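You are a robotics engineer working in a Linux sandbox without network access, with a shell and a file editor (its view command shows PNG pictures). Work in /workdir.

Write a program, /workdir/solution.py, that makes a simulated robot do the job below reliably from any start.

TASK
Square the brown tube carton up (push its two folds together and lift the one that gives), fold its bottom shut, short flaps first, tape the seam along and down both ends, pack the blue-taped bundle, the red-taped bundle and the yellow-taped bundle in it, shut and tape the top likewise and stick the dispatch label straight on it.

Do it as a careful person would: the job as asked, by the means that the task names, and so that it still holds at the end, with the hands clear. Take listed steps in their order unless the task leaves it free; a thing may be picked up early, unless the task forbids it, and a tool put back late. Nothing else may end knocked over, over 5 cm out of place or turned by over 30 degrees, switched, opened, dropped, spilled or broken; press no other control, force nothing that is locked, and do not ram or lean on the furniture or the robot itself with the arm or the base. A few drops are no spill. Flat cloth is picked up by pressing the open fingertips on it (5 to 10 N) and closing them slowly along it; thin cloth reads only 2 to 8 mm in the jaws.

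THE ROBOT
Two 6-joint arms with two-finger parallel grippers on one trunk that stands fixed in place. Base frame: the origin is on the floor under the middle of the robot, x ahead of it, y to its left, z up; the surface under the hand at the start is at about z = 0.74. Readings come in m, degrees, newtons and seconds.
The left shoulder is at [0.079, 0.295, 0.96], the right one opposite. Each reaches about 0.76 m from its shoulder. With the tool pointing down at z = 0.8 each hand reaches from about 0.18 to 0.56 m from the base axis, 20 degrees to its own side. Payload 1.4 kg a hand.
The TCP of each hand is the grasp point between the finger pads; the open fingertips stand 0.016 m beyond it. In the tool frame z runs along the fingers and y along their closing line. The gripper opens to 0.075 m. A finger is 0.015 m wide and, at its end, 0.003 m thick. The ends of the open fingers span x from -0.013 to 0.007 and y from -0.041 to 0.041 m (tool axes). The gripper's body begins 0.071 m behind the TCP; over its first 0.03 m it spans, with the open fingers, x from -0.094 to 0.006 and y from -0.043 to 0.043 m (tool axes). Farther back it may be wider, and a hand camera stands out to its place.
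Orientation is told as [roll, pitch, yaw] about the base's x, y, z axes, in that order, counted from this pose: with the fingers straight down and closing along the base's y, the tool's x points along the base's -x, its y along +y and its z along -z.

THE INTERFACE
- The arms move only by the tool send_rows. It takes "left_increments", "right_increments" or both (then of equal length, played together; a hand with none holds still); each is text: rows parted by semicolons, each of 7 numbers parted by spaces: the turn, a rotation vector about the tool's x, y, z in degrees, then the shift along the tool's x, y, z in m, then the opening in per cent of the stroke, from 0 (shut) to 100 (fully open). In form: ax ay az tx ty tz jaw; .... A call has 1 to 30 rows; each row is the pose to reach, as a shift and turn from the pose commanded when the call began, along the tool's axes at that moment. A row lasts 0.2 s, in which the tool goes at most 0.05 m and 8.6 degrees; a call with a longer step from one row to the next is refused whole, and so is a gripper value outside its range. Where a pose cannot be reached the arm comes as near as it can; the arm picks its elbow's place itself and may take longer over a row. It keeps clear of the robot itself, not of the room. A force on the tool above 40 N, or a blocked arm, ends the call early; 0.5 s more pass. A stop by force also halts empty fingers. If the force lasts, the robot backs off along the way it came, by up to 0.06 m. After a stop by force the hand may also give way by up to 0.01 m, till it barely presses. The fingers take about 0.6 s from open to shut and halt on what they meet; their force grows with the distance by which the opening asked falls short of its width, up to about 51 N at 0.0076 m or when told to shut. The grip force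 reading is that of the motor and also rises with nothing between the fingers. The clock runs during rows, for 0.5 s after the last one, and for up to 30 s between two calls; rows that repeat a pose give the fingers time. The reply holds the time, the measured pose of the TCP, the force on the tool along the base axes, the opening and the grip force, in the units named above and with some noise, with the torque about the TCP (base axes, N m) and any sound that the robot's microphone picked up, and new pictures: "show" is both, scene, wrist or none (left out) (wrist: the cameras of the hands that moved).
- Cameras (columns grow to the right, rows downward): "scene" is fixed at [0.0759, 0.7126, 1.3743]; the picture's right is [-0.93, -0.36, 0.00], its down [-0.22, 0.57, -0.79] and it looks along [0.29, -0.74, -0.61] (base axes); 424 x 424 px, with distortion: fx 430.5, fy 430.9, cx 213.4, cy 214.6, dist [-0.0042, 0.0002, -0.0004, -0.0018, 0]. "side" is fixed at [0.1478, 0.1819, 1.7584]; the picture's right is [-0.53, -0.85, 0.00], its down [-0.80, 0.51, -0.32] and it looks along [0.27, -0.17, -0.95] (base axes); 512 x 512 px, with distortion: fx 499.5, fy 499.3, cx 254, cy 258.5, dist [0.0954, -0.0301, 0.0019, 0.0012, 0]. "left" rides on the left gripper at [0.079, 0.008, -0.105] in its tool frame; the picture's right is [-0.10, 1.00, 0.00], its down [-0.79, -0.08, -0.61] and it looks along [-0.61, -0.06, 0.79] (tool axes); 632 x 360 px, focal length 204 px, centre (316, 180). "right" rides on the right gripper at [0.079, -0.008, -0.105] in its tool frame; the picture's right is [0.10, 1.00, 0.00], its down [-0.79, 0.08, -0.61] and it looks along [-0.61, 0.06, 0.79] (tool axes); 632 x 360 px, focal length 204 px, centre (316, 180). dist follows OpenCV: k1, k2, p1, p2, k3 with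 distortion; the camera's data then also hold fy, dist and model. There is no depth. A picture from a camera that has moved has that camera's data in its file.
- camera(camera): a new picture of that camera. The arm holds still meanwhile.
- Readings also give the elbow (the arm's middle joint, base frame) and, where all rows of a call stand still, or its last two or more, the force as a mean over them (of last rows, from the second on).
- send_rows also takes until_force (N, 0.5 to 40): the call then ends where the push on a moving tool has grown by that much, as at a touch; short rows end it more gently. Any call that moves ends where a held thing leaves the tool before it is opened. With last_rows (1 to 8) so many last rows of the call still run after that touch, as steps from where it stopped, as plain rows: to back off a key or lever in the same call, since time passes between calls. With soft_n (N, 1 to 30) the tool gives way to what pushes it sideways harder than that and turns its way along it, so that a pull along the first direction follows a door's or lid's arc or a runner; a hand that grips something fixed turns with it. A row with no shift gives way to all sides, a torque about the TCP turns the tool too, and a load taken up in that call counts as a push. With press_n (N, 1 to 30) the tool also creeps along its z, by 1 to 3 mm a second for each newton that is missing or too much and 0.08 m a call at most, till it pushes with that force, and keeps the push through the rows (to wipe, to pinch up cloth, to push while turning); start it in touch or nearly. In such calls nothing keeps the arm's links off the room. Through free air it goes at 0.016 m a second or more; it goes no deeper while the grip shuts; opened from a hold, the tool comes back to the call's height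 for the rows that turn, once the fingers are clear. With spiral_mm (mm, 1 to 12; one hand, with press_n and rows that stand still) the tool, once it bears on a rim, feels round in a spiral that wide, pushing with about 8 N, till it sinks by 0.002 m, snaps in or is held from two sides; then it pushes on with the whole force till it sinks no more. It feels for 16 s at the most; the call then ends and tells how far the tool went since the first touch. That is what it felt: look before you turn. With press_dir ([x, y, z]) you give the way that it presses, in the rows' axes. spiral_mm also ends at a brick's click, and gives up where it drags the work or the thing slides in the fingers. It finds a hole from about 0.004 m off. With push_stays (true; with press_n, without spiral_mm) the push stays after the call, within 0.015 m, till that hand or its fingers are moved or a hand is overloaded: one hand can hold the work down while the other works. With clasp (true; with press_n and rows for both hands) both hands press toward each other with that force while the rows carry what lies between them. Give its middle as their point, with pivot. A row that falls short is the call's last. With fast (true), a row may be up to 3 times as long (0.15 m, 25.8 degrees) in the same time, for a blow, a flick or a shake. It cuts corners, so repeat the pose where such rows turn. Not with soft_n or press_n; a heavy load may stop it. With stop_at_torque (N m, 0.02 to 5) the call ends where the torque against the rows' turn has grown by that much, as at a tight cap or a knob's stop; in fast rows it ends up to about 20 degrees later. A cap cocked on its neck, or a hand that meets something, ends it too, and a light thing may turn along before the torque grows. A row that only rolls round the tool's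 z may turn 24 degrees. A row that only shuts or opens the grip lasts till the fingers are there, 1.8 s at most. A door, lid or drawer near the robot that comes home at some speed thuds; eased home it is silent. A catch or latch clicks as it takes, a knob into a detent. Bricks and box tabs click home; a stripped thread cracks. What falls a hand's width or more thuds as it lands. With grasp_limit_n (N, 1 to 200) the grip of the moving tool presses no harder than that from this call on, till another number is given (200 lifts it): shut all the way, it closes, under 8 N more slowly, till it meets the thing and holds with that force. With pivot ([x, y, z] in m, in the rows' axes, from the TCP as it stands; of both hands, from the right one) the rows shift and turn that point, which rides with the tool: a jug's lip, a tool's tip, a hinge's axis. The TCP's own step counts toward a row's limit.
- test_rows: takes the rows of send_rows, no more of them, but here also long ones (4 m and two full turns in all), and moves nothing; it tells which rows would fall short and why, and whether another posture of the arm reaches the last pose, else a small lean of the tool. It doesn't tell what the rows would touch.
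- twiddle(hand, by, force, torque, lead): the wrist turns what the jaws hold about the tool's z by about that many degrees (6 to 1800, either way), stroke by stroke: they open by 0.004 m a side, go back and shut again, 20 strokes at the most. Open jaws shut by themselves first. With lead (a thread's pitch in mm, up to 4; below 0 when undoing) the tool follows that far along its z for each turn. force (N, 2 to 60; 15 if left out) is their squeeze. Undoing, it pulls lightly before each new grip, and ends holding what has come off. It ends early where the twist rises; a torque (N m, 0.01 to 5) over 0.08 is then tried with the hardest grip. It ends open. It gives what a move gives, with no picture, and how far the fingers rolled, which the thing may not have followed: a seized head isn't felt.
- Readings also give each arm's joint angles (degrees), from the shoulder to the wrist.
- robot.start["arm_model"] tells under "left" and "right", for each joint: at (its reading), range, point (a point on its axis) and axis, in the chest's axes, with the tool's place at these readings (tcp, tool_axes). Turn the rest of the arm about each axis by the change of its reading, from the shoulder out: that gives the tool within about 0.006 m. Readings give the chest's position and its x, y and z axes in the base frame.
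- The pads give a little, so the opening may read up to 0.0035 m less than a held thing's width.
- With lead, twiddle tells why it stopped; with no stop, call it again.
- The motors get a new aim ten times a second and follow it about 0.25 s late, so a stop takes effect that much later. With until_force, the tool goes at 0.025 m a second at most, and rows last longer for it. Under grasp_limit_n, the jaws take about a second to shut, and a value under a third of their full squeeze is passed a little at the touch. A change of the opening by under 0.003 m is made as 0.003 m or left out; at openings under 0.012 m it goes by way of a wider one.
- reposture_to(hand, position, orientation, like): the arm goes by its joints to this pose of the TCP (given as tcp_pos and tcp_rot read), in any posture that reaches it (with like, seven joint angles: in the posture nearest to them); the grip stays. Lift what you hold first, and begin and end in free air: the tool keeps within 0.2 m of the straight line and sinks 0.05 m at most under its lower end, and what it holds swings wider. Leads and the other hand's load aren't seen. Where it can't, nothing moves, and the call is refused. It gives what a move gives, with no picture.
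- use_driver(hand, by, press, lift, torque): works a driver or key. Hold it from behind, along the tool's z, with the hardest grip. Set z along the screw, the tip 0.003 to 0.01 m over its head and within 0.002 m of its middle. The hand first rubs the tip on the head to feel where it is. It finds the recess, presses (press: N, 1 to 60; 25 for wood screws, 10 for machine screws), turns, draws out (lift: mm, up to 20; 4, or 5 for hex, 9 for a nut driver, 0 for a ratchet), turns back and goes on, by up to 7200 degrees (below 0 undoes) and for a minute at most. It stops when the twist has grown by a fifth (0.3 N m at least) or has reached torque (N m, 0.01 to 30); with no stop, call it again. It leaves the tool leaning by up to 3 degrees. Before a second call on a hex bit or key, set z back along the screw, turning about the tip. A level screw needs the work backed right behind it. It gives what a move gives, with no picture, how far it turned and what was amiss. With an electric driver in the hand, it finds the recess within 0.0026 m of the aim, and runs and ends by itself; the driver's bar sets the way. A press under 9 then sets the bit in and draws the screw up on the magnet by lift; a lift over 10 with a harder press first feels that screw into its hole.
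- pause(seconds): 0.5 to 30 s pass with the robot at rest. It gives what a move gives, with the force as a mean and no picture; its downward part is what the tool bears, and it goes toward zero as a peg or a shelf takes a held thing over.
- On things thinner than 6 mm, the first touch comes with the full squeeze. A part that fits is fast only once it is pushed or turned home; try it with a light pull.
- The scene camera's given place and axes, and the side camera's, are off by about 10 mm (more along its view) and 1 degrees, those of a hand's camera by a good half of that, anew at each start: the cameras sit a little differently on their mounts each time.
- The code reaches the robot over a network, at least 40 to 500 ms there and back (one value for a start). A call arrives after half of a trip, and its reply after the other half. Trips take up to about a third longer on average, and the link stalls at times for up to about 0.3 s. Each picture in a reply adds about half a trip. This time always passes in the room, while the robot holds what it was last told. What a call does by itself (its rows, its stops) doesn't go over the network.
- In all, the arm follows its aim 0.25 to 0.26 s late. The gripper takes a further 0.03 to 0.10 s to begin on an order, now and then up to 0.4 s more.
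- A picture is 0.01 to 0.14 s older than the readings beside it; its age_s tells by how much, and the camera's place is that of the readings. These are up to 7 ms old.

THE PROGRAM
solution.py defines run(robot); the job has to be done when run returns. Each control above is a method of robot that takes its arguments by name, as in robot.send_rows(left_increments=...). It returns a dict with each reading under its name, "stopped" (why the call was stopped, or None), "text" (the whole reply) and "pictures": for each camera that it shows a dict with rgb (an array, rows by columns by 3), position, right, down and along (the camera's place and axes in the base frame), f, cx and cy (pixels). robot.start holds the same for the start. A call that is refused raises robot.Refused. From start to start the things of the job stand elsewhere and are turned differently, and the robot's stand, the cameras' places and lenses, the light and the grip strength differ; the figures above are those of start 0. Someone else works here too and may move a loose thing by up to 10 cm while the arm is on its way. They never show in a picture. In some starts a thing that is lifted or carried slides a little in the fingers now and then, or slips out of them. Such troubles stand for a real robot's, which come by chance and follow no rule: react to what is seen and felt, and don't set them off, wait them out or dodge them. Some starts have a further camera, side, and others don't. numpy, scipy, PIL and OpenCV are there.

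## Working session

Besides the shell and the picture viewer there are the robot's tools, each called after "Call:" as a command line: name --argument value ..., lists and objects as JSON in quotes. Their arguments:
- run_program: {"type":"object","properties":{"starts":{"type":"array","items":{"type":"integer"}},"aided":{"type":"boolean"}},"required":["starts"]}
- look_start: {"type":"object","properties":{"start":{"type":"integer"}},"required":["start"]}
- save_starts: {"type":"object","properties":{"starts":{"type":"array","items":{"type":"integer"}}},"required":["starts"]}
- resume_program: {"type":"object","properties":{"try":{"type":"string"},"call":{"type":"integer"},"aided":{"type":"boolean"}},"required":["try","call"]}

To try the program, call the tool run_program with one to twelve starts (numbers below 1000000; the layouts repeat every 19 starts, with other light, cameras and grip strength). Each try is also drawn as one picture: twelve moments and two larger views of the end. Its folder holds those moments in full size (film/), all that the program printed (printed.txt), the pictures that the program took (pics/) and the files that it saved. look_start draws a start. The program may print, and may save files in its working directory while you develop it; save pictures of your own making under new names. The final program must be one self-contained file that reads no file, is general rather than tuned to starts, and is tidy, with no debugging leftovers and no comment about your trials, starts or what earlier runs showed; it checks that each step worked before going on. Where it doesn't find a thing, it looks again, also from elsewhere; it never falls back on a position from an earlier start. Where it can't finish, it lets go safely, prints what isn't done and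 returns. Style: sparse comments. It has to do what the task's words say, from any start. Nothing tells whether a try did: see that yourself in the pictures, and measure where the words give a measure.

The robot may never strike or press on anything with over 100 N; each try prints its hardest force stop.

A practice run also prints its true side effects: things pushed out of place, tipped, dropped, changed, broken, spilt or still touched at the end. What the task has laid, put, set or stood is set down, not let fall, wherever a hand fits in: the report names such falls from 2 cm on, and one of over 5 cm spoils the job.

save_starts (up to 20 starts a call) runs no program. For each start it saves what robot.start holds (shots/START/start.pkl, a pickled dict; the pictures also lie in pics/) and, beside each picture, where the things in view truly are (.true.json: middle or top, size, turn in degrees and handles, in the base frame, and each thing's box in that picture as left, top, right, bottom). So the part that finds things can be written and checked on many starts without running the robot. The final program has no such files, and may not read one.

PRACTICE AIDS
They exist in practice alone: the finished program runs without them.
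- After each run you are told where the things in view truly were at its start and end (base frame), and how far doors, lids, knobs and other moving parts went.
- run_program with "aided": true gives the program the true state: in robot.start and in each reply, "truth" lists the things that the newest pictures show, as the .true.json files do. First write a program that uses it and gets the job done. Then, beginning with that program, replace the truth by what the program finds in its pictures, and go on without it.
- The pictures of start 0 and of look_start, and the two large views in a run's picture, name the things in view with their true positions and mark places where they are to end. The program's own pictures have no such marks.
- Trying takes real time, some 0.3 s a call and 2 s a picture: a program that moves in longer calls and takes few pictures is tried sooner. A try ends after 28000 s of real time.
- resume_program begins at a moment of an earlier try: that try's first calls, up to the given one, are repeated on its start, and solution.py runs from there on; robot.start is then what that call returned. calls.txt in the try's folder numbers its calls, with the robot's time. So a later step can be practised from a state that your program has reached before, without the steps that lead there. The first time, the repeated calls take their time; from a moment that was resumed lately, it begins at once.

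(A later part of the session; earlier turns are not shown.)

```bash
cd /workdir && wc -l src/*.py dev/*.py *.py | tail -60 && cat src/00*.py src/10*.py src/20*.py 2>/dev/null
```

```text
   193 src/10_geometry.py
   160 src/20_arm.py
   140 src/30_motion.py
   220 src/40_sight.py
   129 src/50_things.py
   217 src/60_looking.py
   182 src/65_planning.py
   284 src/70_opening.py
    47 dev/dev.py
    33 dev/guard.py
    13 dev/survey.py
    25 col.py
     9 crop.py
    28 cs.py
    19 dry.py
     6 ed.py
    29 feas.py
    25 fing.py
     9 fitk.py
    30 gfit.py
    31 gfit2.py
    18 lay.py
    19 lib.py
    18 mont.py
    24 ov.py
    22 plan.py
    34 reg.py
     7 rs.py
  1077 solution.py
    47 study.py
    35 study2.py
    25 sv.py
     9 t.py
     5 t0.py
    12 t1.py
    26 tl.py
  3207 total
"""Squares a tube carton up, tapes its bottom, packs three bundles, tapes its top and labels it."""
import math
from types import SimpleNamespace

import cv2
import numpy as np
from scipy.sparse.csgraph import shortest_path
from scipy.spatial.transform import Rotation


class Trouble(Exception):
    """A step did not work."""


# ---------------------------------------------------------------- geometry (metres and degrees; all of it takes arrays)

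UP = np.array([0.0, 0.0, 1.0])
TABLE = 0.74


def vec(*parts):
    return np.stack(np.broadcast_arrays(*parts), -1).astype(float)


def column(*values):
    """Moments of a motion, laid across the candidates of a search."""
    return np.array(values, float)[:, None]


def norm(v):
    return np.linalg.norm(v, axis=-1)


def unit(v):
    return v / (norm(v)[..., None] + 1e-12)


def sin(deg):
    return np.sin(np.radians(deg))


def cos(deg):
    return np.cos(np.radians(deg))


def wrap(deg, period=360.0):
    return (deg + period / 2) % period - period / 2


def heading(v):
    return np.degrees(np.arctan2(v[..., 1], v[..., 0]))


def least(*scores):
    """For each candidate, its worst score over all moments."""
    return np.min(np.broadcast_arrays(*[s.min(0) if np.ndim(s) > 1 else s for s in scores]), 0)


def spin(axis, deg):
    R = np.zeros(np.shape(deg) + (3, 3))
    i, j = (axis + 1) % 3, (axis + 2) % 3
    R[..., axis, axis] = 1
    R[..., i, i] = R[..., j, j] = cos(deg)
    R[..., j, i] = sin(deg)
    R[..., i, j] = -R[..., j, i]
    return R


def rx(deg):
    return spin(0, deg)


def ry(deg):
    return spin(1, deg)


def rz(deg):
    return spin(2, deg)


def act(R, v):
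    v = np.asarray(v, float)
    return v @ R.T if R.ndim == 2 else np.einsum("...ij,...j->...i", R, v)


def flip(R):
    return np.swapaxes(R, -1, -2)


def rotvec(R):
    return Rotation.from_matrix(np.array(R).reshape(-1, 3, 3)).as_rotvec(degrees=True).reshape(R.shape[:-1])


def from_rotvec(v):
    return Rotation.from_rotvec(np.array(v, float).reshape(-1, 3), degrees=True).as_matrix().reshape(np.shape(v) + (3,))


class Pose:
    def __init__(self, p=(0, 0, 0), R=np.eye(3)):
        self.p, self.R = np.asarray(p, float), np.asarray(R, float)

    def __matmul__(self, other):
        if isinstance(other, Pose):
            return Pose(self @ other.p, self.R @ other.R)
        return act(self.R, other) + self.p

    def listed(self):
        shape = np.broadcast_shapes(self.p.shape[:-1], self.R.shape[:-2])
        places = np.broadcast_to(self.p, shape + (3,)).reshape(-1, 3)
        return [Pose(p, R) for p, R in zip(places, np.broadcast_to(self.R, shape + (3, 3)).reshape(-1, 3, 3))]

    def inv(self):
        return Pose(-act(flip(self.R), self.p), flip(self.R))

    def moved(self, x=0.0, y=0.0, z=0.0):
        return Pose(self.p + vec(x, y, z), self.R)

    def along(self, x=0.0, y=0.0, z=0.0):
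        return Pose(self @ vec(x, y, z), self.R)

    def turned(self, R):
        return Pose(self.p, self.R @ R)

    def blend(self, other, share):
        share = np.asarray(share, float)[..., None]
        return Pose(self.p + share * (other.p - self.p), self.R @ from_rotvec(share * rotvec(flip(self.R) @ other.R)))

    def gap(self, other):
        return norm(other.p - self.p), norm(rotvec(flip(self.R) @ other.R))

    @property
    def yaw(self):
        return heading(self.R[..., 0])


def spot(x, y, yaw, z=TABLE):
    return Pose(vec(x, y, z), rz(yaw))


def stacked(poses):
    return Pose([pose.p for pose in poses], [pose.R for pose in poses])


def nudge(values):
    return Pose(values[:3], from_rotvec(values[3:6]))


class Box:
    def __init__(self, pose, low, high):
        self.pose, self.half = pose.along(*np.add(low, high) / 2), np.subtract(high, low) / 2

    def distance(self, points):
        d = np.abs((points - self.pose.p[..., None, :]) @ self.pose.R) - self.half
        worst = np.maximum(np.maximum(d[..., 0], d[..., 1]), d[..., 2])
        d = np.maximum(d, 0)
        return np.sqrt(np.einsum("...i,...i->...", d, d)) + np.minimum(worst, 0)

    def points(self, count=(2, 2, 2)):
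        grid = vec(*np.meshgrid(*[np.linspace(-h, h, n) if n > 1 else [0] for h, n in zip(self.half, count)])).reshape(-1, 3)
        return self.pose.p[..., None, :] + grid @ flip(self.pose.R)

    def hit(self, origin, rays):
        """How far each ray gets before it enters the box."""
        start, rays = self.pose.inv() @ origin, rays @ self.pose.R + 1e-9
        a, b = (-self.half - start) / rays, (self.half - start) / rays
        near, far = np.minimum(a, b).max(-1), np.maximum(a, b).min(-1)
        return np.where((near < far) & (near > 0), near, np.inf)


def search(score, enough=25.0, effort=1, **ranges):
    """Values whose scores are all good and that stay near the wished ones. A range is (low, wished, high[, weight]) or a value."""
    free = {name: (*r, 4.0)[:4] for name, r in ranges.items() if isinstance(r, tuple)}
    low, wished, high, weight = np.array(list(free.values()), float).T
    rng = np.random.default_rng(1)

    def named(values):
        return SimpleNamespace(**{**ranges, **dict(zip(free, values))})

    count = 40 * len(free) * effort
    trials = np.vstack([np.clip(wished, low, high), rng.uniform(low, high, (2 * count, len(free)))])
    kept = np.zeros((0, len(free) + 2))
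    for step in range(5 + 2 * effort):
        scores = np.array([np.broadcast_to(part, len(trials)) for part in score(named(trials.T))])
        worth = np.where(scores > 0, -enough * np.expm1(-2 * np.abs(scores) / enough), 3 * scores).sum(0)
        worth -= (2 * (trials - wished) / (high - low + 1e-9)) ** 2 @ weight
        kept = np.vstack([kept, np.column_stack([trials, scores.min(0), worth])])
        kept = kept[np.argsort(-kept[:, -1])[:count // 10]]
        a, b, c = kept[rng.integers(len(kept), size=(3, count)), :-2]
        noise = rng.normal(size=a.shape) * (high - low) * 0.12 * 0.7 ** step
        trials = np.clip(a + 0.5 * (b - c) + noise * (rng.random(a.shape) < 0.5), low, high)
    best = named(kept[0, :-2])
    best.ease = kept[0, -2]
    return best


# ---------------------------------------------------------------- the arms' build

HANDS = ("left", "right")
OTHER = {"left": "right", "right": "left"}
ROOT = {"left": vec(0.06, 0.3, 0.96), "right": vec(0.06, -0.3, 0.96)}
UPPER, FORE, FORE_BEND = 0.264, math.hypot(0.245, 0.06), math.atan2(0.06, 0.245)
WRIST_LINK, WRIST_TO_TCP = 0.074, vec(0.044, 0, 0.1663)
LOW, HIGH = vec(-148, -88, 2, -88, -88, -118), vec(148, 118, 175, 88, 88, 118)
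DOWN = np.diag([-1.0, 1.0, -1.0])
STROKE = 0.075

# Points of the tool: the fingertips, the fingers' straight edge, the camera's front.
TIP, EDGE, LENS = vec(-0.002, 0, 0.016), vec(0.007, 0, -0.012), vec(0.085, 0, -0.103)

STIFFNESS = np.radians([80, 80, 80, 11, 10, 10])
FRICTION_LAG = vec(0.2, 0.42, 0.1, 0.15, 0.17, 0.18)
LAG_SPREAD = vec(0.25, 0.45, 0.3, 0.3, 0.3, 0.3)
LINK_GIVE = vec(0, 0.03, 0.02, 0.42, 0.45, 0.4)


def aim(yaw, lean=0.0, roll=0.0):
    """Fingers down with the camera behind them, leant toward the heading yaw, then rolled about themselves."""
    return rz(yaw) @ ry(-lean) @ DOWN @ rz(roll)


def with_point(point, place, R):
    """The tool's pose that has one of its points at a place."""
    return Pose(place - act(R, point), R)


def forward(hand, q):
    """The tool's pose, and a point and the axis of each joint."""
    R1 = rz(q[..., 0])
    R3 = R1 @ ry(q[..., 1] + q[..., 2] - 90)
    R4 = R3 @ ry(q[..., 3])
    R = R4 @ rz(q[..., 4]) @ rx(q[..., 5]) @ ry(90)
    shoulder = ROOT[hand] + 0.02 * R1[..., 0]
    elbow = shoulder + UPPER * (R1 @ ry(q[..., 1]))[..., 2]
    knuckle = elbow + R3 @ vec(0.245, 0, 0.06)
    wrist = knuckle + WRIST_LINK * R4[..., 0]
    points = np.stack([shoulder - 0.02 * R1[..., 0], shoulder, elbow, knuckle, wrist, wrist], -2)
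    axes = np.stack([R1[..., 2], R1[..., 1], R1[..., 1], R1[..., 1], R4[..., 2], R[..., 2]], -2)
    return Pose(wrist + R @ WRIST_TO_TCP, R), points, axes


def tool_at(hand, q):
    return forward(hand, q)[0]


def solve(hand, pose):
    """The joint angles for a pose, and the reach that is left."""
    wx, wy, wz = np.moveaxis(pose.p - pose.R @ WRIST_TO_TCP - ROOT[hand], -1, 0)
    q1 = np.arctan2(wy, wx)
    c, s = np.cos(q1), np.sin(q1)
    across = [c * pose.R[..., 1, k] - s * pose.R[..., 0, k] for k in range(3)]
    pitch = np.arctan2(-pose.R[..., 2, 2], c * pose.R[..., 0, 2] + s * pose.R[..., 1, 2])
    r = np.hypot(wx, wy) - 0.02 - WRIST_LINK * np.cos(pitch)
    z = wz + WRIST_LINK * np.sin(pitch)
    d = np.hypot(r, z)
    bend = np.arccos(np.clip((d * d - UPPER ** 2 - FORE ** 2) / (2 * UPPER * FORE), -1, 0.995))
    q2 = np.arctan2(r, z) - np.arctan2(FORE * np.sin(bend), UPPER + FORE * np.cos(bend))
    q3 = bend + FORE_BEND
    q = vec(q1, q2, q3, pitch - q2 - q3 + math.pi / 2, np.arcsin(np.clip(across[2], -1, 1)), np.arctan2(across[0], across[1]))
    return wrap(np.degrees(q)), UPPER + FORE - 0.004 - d


def levers(hand, q, point):
    """The joint torques for a unit force along each base axis at a point of the tool."""
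    tool, points, axes = forward(hand, q)
    return np.cross(axes, (tool @ point)[..., None, :] - points)


def pushing(hand, pose, force, point=TIP):
    """The command under which the soft arm stands at this pose while it pushes with this force."""
    q = solve(hand, pose)[0]
    return tool_at(hand, q + act(levers(hand, q, point), force) / STIFFNESS)


def sag(hand, q):
    """How far the links bend under their own weight, which the readings do not show."""
    tool, points, axes = forward(hand, q)
    middles = (points[..., 1:5, :] + points[..., 2:, :]) / 2
    centres = np.concatenate([middles, (tool @ vec(-0.03, 0, -0.1))[..., None, :]], -2)
    weights = np.triu(np.tile(vec(13.7, 9.8, 4.5, 3.9, 8.8), (6, 1)), -1)
    arms = np.cross(axes[..., None, :], centres[..., None, :, :] - points[..., None, :])[..., 2]
    return -(arms * weights).sum(-1) * LINK_GIVE


# ---------------------------------------------------------------- room to move

FINGER = np.array([(-0.003, 0, 0.009, 0.007), (-0.008, 0.001, -0.008, 0.011), (-0.022, 0.004, -0.026, 0.014),
                   (-0.044, 0.008, -0.045, 0.015), (-0.010, 0.008, -0.050, 0.015), (-0.080, 0.013, -0.058, 0.012)])
HAND = np.array([(x, y, -0.086, 0.016) for x in (-0.079, -0.044, -0.009) for y in (-0.034, 0.034)]
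                + [(-0.044, 0, -0.125, 0.034), (0.04, 0, -0.122, 0.01), (0.087, 0, -0.113, 0.019)])
WRIST = np.array([(0.074, 0, 0, 0.036), (0.08, 0, 0.03, 0.03), (0.071, 0, 0.065, 0.037)])
FOREARM = np.array([(0.248, 0, 0.057, 0.05), (0.2, 0, 0.062, 0.043), (0.15, 0, 0.066, 0.037), (0.1, 0, 0.06, 0.038), (0.032, 0, 0.054, 0.066)])
UPPER_ARM = np.array([(0, 0, 0.26, 0.047), (0, 0, 0.18, 0.058), (0, 0, 0.1, 0.055), (0, 0, 0.03, 0.06)])
FINGERS, GRIPPER = 2 * len(FINGER), 2 * len(FINGER) + len(HAND)
NOTHING = np.zeros((0, 4))
ARM_GAP = 0.008
SWEEP = vec(7, 7, 6, 4.5, 3.5, 2)
TABLE_TOP = Box(Pose(), (-1, -2, TABLE - 1), (2, 2, TABLE))
TRUNK = [Box(Pose(), (-0.06, -0.41, 0.775), (0.18, 0.41, 0.835)), Box(Pose(), (-0.082, -0.035, 0.8), (-0.012, 0.035, 1.8))] + [
    Box(Pose(root), (-0.05, -0.05, -0.13), (0.05, 0.05, 0.04)) for root in ROOT.values()]


class Stance:
    """An arm at some joint angles, as balls that fill its fingers, its hand, what it holds and its links."""

    def __init__(self, hand, q, jaw=0.0, held=NOTHING, reach=1.0):
        self.hand, self.q, self.reach = hand, q, reach
        tool, points, _ = forward(hand, q)
        finger, base = FINGER + vec(0, jaw * STROKE / 200, 0, 0), rz(q[..., 0])
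        links = [(tool.p, tool.R, np.vstack([finger, finger * vec(1, -1, 1, 1), HAND, held])),
                 (points[..., 3, :], base @ ry(q[..., 1:4].sum(-1) - 90), WRIST),
                 (points[..., 2, :], base @ ry(q[..., 1:3].sum(-1) - 90), FOREARM), (points[..., 1, :], base @ ry(q[..., 1]), UPPER_ARM)]
        self.centres = np.concatenate([p[..., None, :] + balls[:, :3] @ flip(R) for p, R, balls in links], -2)
        self.radii = np.concatenate([balls[:, 3] for _, _, balls in links])

    def gap(self, box, first=0):
        return 1000 * (box.distance(self.centres[..., first:-3, :]) - self.radii[first:-3]).min(-1)

    def apart(self, other):
        a, b = self.centres, other.centres
        squares = (a * a).sum(-1)[..., None] + (b * b).sum(-1)[..., None, :] - 2 * a @ flip(b)
        return 1000 * (np.sqrt(np.maximum(squares, 0)) - self.radii[:, None] - other.radii - ARM_GAP).min((-1, -2))


def route(clearance, a, b, gap=25.0):
    """Joint angles that lead from a to b clear of everything, or None."""
    rng = np.random.default_rng(0)
    first, last = clearance(a) - 2, clearance(b) - 2
    far = lambda u, v: norm((u - v) * SWEEP)
    free = lambda q: clearance(q) > np.minimum(gap, np.minimum(first + 0.1 * far(q, a), last + 0.1 * far(q, b)))
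    line = lambda u, v: np.linspace(u, v, 2 + int(far(u, v) / 6))
    if free(line(a, b)).all():
        return [a, b]
    for count in (120, 450):
        clouds = ((a, 20), (b, 20), (a, 60), (b, 60), ((a + b) / 2, 110))
        nodes = np.vstack([centre + rng.normal(size=(count, 6)) * size / SWEEP for centre, size in clouds])
        nodes = np.vstack([a, b, nodes[free(nodes)][:900]])
        cost = far(nodes[:, None], nodes) ** 1.3 + 60
        checked = set()
        for _ in range(count):
            before = shortest_path(cost, indices=0, return_predecessors=True)[1]
            way = [1]
            while way[0] > 0:
                way.insert(0, before[way[0]])
            if way[0] < 0:
                break
            edges = set(zip(way, way[1:]))
            blocked = {edge for edge in edges - checked if not free(line(*nodes[list(edge)])).all()}
            if not blocked:
                return list(nodes[way])
            checked |= edges - blocked
            for i, j in blocked:
                cost[i, j] = cost[j, i] = 0
    return None
```

```bash
cd /workdir && cat src/30*.py src/50*.py
```

```text
# ---------------------------------------------------------------- motion

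class Arms:
    """Moves the arms in true coordinates: the joints' offsets are taken off orders and put on readings."""

    def __init__(self, robot):
        self.robot, self.reply = robot, robot.start
        self.offset = {hand: np.zeros(6) for hand in HANDS}
        self.told = {hand: self.reading(hand) for hand in HANDS}
        self.jaw = {hand: min(100.0, 100 * self.width(hand) / STROKE) for hand in HANDS}
        self.held = {hand: NOTHING for hand in HANDS}
        self.adrift = set(HANDS)
        self.boxes = {"trunk": TRUNK}
        self.heard = ""

    def reading(self, hand):
        R = Rotation.from_euler("xyz", self.reply[hand + "_tcp_rot"], degrees=True).as_matrix()
        return Pose(self.reply[hand + "_tcp_pos"], R @ DOWN)

    def width(self, hand):
        return self.reply[hand + "_width"]

    def true_joints(self, hand, pose):
        q = solve(hand, pose)[0] + self.offset[hand]
        return q + sag(hand, q)

    def order(self, hand, pose):
        q = solve(hand, pose)[0]
        return tool_at(hand, np.clip(q - sag(hand, q) - self.offset[hand], LOW + 0.5, HIGH - 0.5))

    def tool(self, hand):
        return tool_at(hand, self.true_joints(hand, self.reading(hand)))

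    def aimed(self, hand):
        return tool_at(hand, self.true_joints(hand, self.told[hand]))

    def felt(self, hand, point=TIP):
        """The force with which that point of the tool pushes, from how far the joints give."""
        q = self.true_joints(hand, self.reading(hand))
        give = (self.true_joints(hand, self.told[hand]) - q) / LAG_SPREAD
        return np.linalg.lstsq(levers(hand, q, point) / (STIFFNESS * LAG_SPREAD)[:, None], give, rcond=None)[0]

    def stance(self, hand, pose=None, jaw=0.0, held=NOTHING):
        if pose is None:
            return Stance(hand, self.true_joints(hand, self.reading(hand)), self.jaw[hand], self.held[hand])
        q, reach = solve(hand, pose)
        return Stance(hand, q, jaw, held, reach)

    def obstacles(self, *without):
        return [box for name, group in self.boxes.items() if name not in without for box in group]

    def ease(self, *stances, beside=None, touch=(), avoid=(), without=()):
        """The least gap in mm, where a degree to a joint's limit counts as three; the fingers may touch some boxes."""
        boxes = self.obstacles("carton", *without)
        scores = [stances[0].apart(other) for other in (*stances[1:], beside) if other]
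        for s in stances:
            q = s.q - self.offset[s.hand]
            scores += [3 * np.minimum(q - LOW, HIGH - q).min(-1), 1500 * s.reach]
            scores += [s.gap(box) for box in (*boxes, *avoid)] + [s.gap(box, FINGERS) for box in (TABLE_TOP, *touch)]
        return least(*scores)

    def send(self, rows, **options):
        count = len(next(iter(rows.values())))
        for first in range(0, count, 30):
            parts, texts = {hand: todo[first:first + 30] for hand, todo in rows.items()}, {}
            for hand, part in parts.items():
                steps = self.told[hand].inv() @ stacked([pose for pose, _ in part])
                texts[hand + "_increments"] = ";".join("%.3f %.3f %.3f %.5f %.5f %.5f %.1f" % (*turn, *shift, jaw)
                                                       for turn, shift, (_, jaw) in zip(rotvec(steps.R), steps.p, part))
            self.reply = self.robot.send_rows(**texts, **options)
            self.heard += "".join(line for line in self.reply["text"].splitlines() if line.startswith("heard"))
            for hand, part in parts.items():
                self.told[hand], self.jaw[hand] = part[-1]
            if self.reply["stopped"] or "out of reach" in self.reply["text"]:
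                self.told.update({hand: self.reading(hand) for hand in rows})
                self.adrift.update(rows)
                raise Trouble("a move was cut short (%s)" % (self.reply["stopped"] or "out of reach"))

    def move(self, speed=0.1, turn=30.0, jaw=None, **paths):
        """The hands pass their poses in step."""
        paths = {hand: [self.told[hand]] + [self.order(hand, p) for part in (path if isinstance(path, list) else [path])
                                            for p in part.listed()] for hand, path in paths.items()}
        rows = {hand: [] for hand in paths}
        for k in range(1, max(map(len, paths.values()))):
            legs = {hand: (path[min(k, len(path)) - 1], path[min(k, len(path) - 1)]) for hand, path in paths.items()}
            far, turned = np.max([a.gap(b) for a, b in legs.values()], 0)
            count = max(1, math.ceil(5 * max(far / speed, turned / turn)))
            for hand, (a, b) in legs.items():
                opening = (jaw or {}).get(hand, self.jaw[hand])
                rows[hand] += [(pose, opening) for pose in a.blend(b, np.arange(1, count + 1) / count).listed()]
        self.send(rows)

    def grip(self, hand, jaw, force=200):
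        if jaw != self.jaw[hand]:
            self.send({hand: [(self.told[hand], jaw)]}, grasp_limit_n=force)

    def exact(self, hand, pose, tolerance=0.0012, speed=0.05):
        """Brings the tool to a pose in free air, making up for the joints' friction."""
        goal = solve(hand, pose)[0]
        for _ in range(3):
            todo = goal - self.true_joints(hand, self.reading(hand))
            self.move(speed, **{hand: tool_at(hand, goal + FRICTION_LAG * np.tanh(todo / 0.15))})
            if (np.abs(self.tool(hand).p - pose.p) < tolerance).all():
                break

    def anchor(self, hand):
        """After a stop the commanded pose is known only roughly; an absolute order settles it."""
        try:
            self.reply = self.robot.reposture_to(hand=hand, position=list(self.reply[hand + "_tcp_pos"]),
                                                 orientation=list(self.reply[hand + "_tcp_rot"]),
                                                 like=list(self.reply[hand + "_joint angles"]))
            self.adrift.discard(hand)
        except self.robot.Refused:
            pass

    def go(self, hand, goal, speed=0.24, without=(), load=0.0):
        """Travels to a pose round whatever is in the way."""
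        if hand in self.adrift:
            self.told[hand] = self.reading(hand)
            self.anchor(hand)
        other = self.stance(OTHER[hand])
        boxes = [TABLE_TOP, *self.obstacles(*without)]

        def clearance(q):
            s, read = Stance(hand, q, self.jaw[hand], self.held[hand]), q - self.offset[hand]
            return np.min([6 * np.minimum(read - LOW, HIGH - read).min(-1), s.apart(other)] + [s.gap(box) for box in boxes], 0)

        start = self.stance(hand).q if load else self.true_joints(hand, self.told[hand])
        way = route(clearance, start, solve(hand, goal)[0])
        if way is None:
            raise Trouble("no way for the %s hand" % hand)
        poses = []
        for a, b in zip(way, way[1:]):
            fine = np.linspace(a, b, 21)
            far, turned = 20 * np.max(tool_at(hand, fine[:-1]).gap(tool_at(hand, fine[1:])), 1)
            count = max(1, math.ceil(max(far / 0.19, turned / 33) / speed))
            poses += [tool_at(hand, np.linspace(a, b, count + 1)[1:]), tool_at(hand, b)]
        self.move(0.245, 42, **{hand: [pushing(hand, pose, load * UP) for pose in poses[:-1]]})


# ---------------------------------------------------------------- the things

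CARD = 0.0036
LENGTH, WIDTH, DEPTH = 0.24, 0.16, 0.101
HALF = ((LENGTH + CARD) / 2, (WIDTH + CARD) / 2)
SPAN = (WIDTH / 2, LENGTH / 2) * 2
FLAP, SLOT = 0.08, 0.004
OPEN, SHUT = (0, 0, 0, 0), (90, 90, 90, 90)


class Carton:
    """Stands at a spot, its lower end open or sealed. The frame is in the middle of the upper mouth, x along the seam.

    Sides count round from +x, so 0 and 2 are the short ones."""

    def __init__(self, at, corner=90.0, flaps=OPEN, sealed=False):
        self.at, self.corner, self.flaps, self.sealed = at, corner, tuple(flaps), sealed
        self.height = DEPTH + 0.001 + (CARD if sealed else FLAP)
        self.frame = self.mouth()

    def mouth(self):
        return self.at.along(z=self.height)

    def but(self, **changes):
        return type(self)(**{"at": self.at, "corner": self.corner, "flaps": self.flaps, "sealed": self.sealed, **changes})

    def reversed(self):
        return self.but(at=self.at.turned(rz(180)), flaps=self.flaps[2:] + self.flaps[:2])

    def wall(self, k):
        """The middle of a wall's upper edge: x outward, y along the edge."""
        slant = vec(cos(self.corner), sin(self.corner), 0)
        middle, facing = (vec(LENGTH / 2, 0, 0), self.corner - 90) if k % 2 == 0 else (WIDTH / 2 * slant, 90)
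        return self.frame @ (Pose(R=rz(180 * (k // 2))) @ Pose(middle, rz(facing)).along(CARD / 2))

    def flap(self, k, angle):
        """A flap's axes: x out of its outer face, z from its hinge to its edge."""
        return self.wall(k).along(z=-CARD * (k % 2 == 0)).turned(ry(-np.asarray(angle)))

    def shapes(self):
        solids = []
        for k, half in enumerate(SPAN):
            lower = self.wall(k).along(z=-DEPTH + CARD * (k % 2 == 0)).turned(rx(180) @ ry(-90 * self.sealed))
            solids.append(slab(self.wall(k), (-CARD / 2, -half, -DEPTH), (CARD / 2, half, 0)))
            solids += [slab(pose, (-CARD / 2, SLOT - half, 0), (CARD / 2, half - SLOT, FLAP)) for pose in (self.flap(k, self.flaps[k]), lower)]
        return [("card", solids)]

    def walls(self):
        return [Box(self.wall(k), (-CARD / 2, -half, -self.height), (CARD / 2, half, 0)) for k, half in enumerate(SPAN)]

    def leaf(self, k, angle=None):
        flap = self.flap(k, self.flaps[k] if angle is None else angle)
        return Box(flap, (-CARD / 2, SLOT - SPAN[k], 0), (CARD / 2, SPAN[k] - SLOT, FLAP))

    def boxes(self):
        return self.walls() + [self.leaf(k) for k in range(4)]

    def bulk(self, above=0.0):
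        return Box(self.frame, (-HALF[0] - CARD / 2, -HALF[1] - CARD / 2, -self.height), (HALF[0] + CARD / 2, HALF[1] + CARD / 2, above))


class Lying(Carton):
    """On a long wall, with the spot under the middle of it: x toward the fold that rises, y away from the mouth."""

    def mouth(self):
        return self.at @ Pose(vec(WIDTH / 2 * cos(self.corner), -DEPTH / 2, CARD + WIDTH / 2 * sin(self.corner)), rx(90))


def row(colour, z, xs, ys, weight=1.0):
    return [(colour, x, y, z, weight) for x in np.atleast_1d(xs) for y in np.atleast_1d(ys)]


def ring(colour, z, x, y, radius, count):
    return [(colour, x + radius * cos(a), y + radius * sin(a), z, 1.0) for a in np.arange(count) * 360 / count]


FLAT = SimpleNamespace(
    name="carton", yaws=np.arange(-165, -14, 3), least=0.45,
    probes=row("card", 0.008, np.linspace(-0.105, 0.265, 7), (-0.112, 0, 0.112)) + row("card", 0.008, (-0.105, 0.265), (-0.055, 0.055))
    + row("card", 0.008, np.linspace(-0.1, 0.26, 6), (-0.15, 0.15), -1) + row("card", 0.008, (-0.14, 0.3), (-0.1, -0.03, 0.03, 0.1), -1),
    shapes=lambda at: Lying(at, 2).shapes(),
    boxes=lambda at: [Box(at, (-0.124, -0.131, 0), (0.284, 0.131, 0.013))])

BAND, BUNDLE_HALF = 0.062, vec(0.11, 0.019, 0.0175)


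def bundle(colour):
    return SimpleNamespace(
        name=colour + " bundle", yaws=np.arange(-90, 90, 5), least=0.45, share=0.25,
        probes=row(colour, 0.025, (-BAND - 0.005, -BAND + 0.005, BAND - 0.005, BAND + 0.005), (-0.006, 0.006))
        + row(colour, 0.025, (-0.1, -0.02, 0.02, 0.1), 0, -1),
        shapes=lambda at: [(colour, [drum(at @ Pose((x, 0, 0.017), ry(90)), 0.019, -0.012, 0.012, 12) for x in (-BAND, BAND)])],
        boxes=lambda at: [Box(at.along(z=BUNDLE_HALF[2]), -BUNDLE_HALF, BUNDLE_HALF)])


BUNDLES = [bundle(colour) for colour in ("blue", "red", "yellow")]

# The tape gun lies on its side, its nose toward +x.
ROLL, ROLLER, GUN_MIDDLE = vec(0.034, 0.01, 0), vec(0.145, -0.046, 0), 0.029
GUN = SimpleNamespace(
    name="tape gun", yaws=np.arange(-180, 180, 5), least=0.4, share=0.55,
    probes=ring("orange", 0.053, *ROLL[:2], 0.045, 8) + ring("blue", 0.053, *ROLL[:2], 0.024, 4)
    + row("blue", 0.035, np.linspace(-0.14, -0.05, 6), -0.017) + row("blue", 0.035, (-0.12, -0.07), (-0.055, 0.02), -1),
    shapes=lambda at: [("orange", [drum(at.along(*ROLL), 0.053, 0.004, 0.052)]),
                       ("blue", [drum(at.along(*ROLL), 0.036, 0.051, 0.052)]),
                       ("blue", [slab(at, (-0.1535, -0.027, 0.014), (-0.028, -0.007, 0.044))])],
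    boxes=lambda at: [Box(at, (-0.155, -0.03, 0), (-0.03, -0.004, 0.048)), Box(at, (-0.035, -0.055, 0), (0.09, 0.064, 0.058)),
                      Box(at, (0.09, -0.063, 0), (0.157, -0.01, 0.056))])

# The label lies on its feeder and overhangs it toward -x.
LABEL_HALF, LABEL_HEIGHT = (0.057, 0.038), 0.0752
LABEL = SimpleNamespace(
    name="label", yaws=np.arange(-60, 91, 5), least=0.35, share=0.55,
    probes=row("white", LABEL_HEIGHT, (-0.048, -0.015, 0.015, 0.048), (-0.03, 0.03))
    + row("white", LABEL_HEIGHT, (-0.04, 0, 0.04), (-0.05, 0.05), -1) + row("white", LABEL_HEIGHT, (-0.07, 0.07), (-0.02, 0.02), -1),
    shapes=lambda at: [("white", [slab(at, (-LABEL_HALF[0], -LABEL_HALF[1], LABEL_HEIGHT), (*LABEL_HALF, LABEL_HEIGHT + 0.0001))])],
    boxes=lambda at: [Box(at, (-0.036, -0.06, 0), (0.086, 0.06, 0.076)), Box(at, (-0.057, -0.038, 0.072), (0, 0.038, 0.078))])

# The leaflet leans back toward +x from the middle of its foot.
LEANING = 27.0
LEAFLET = SimpleNamespace(
    name="leaflet", yaws=np.arange(-30, 76, 3), least=0.3,
    probes=[probe for z in (0.02, 0.12, 0.24) for x in [z * sin(LEANING) / cos(LEANING)] for probe in
            row("white", z, x, np.linspace(-0.195, 0.195, 7)) + row("white", z, x, (-0.235, 0.235), -1)]
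    + row("white", 0.02, -0.035, np.linspace(-0.195, 0.195, 7), -1),
    shapes=lambda at: [("white", [slab(at.turned(ry(LEANING)), (0, -0.21, 0), (0.0001, 0.21, 0.297))])],
    boxes=lambda at: [Box(at.turned(ry(LEANING)), (0, -0.21, -0.05), (0.25, 0.21, 0.297))])
```

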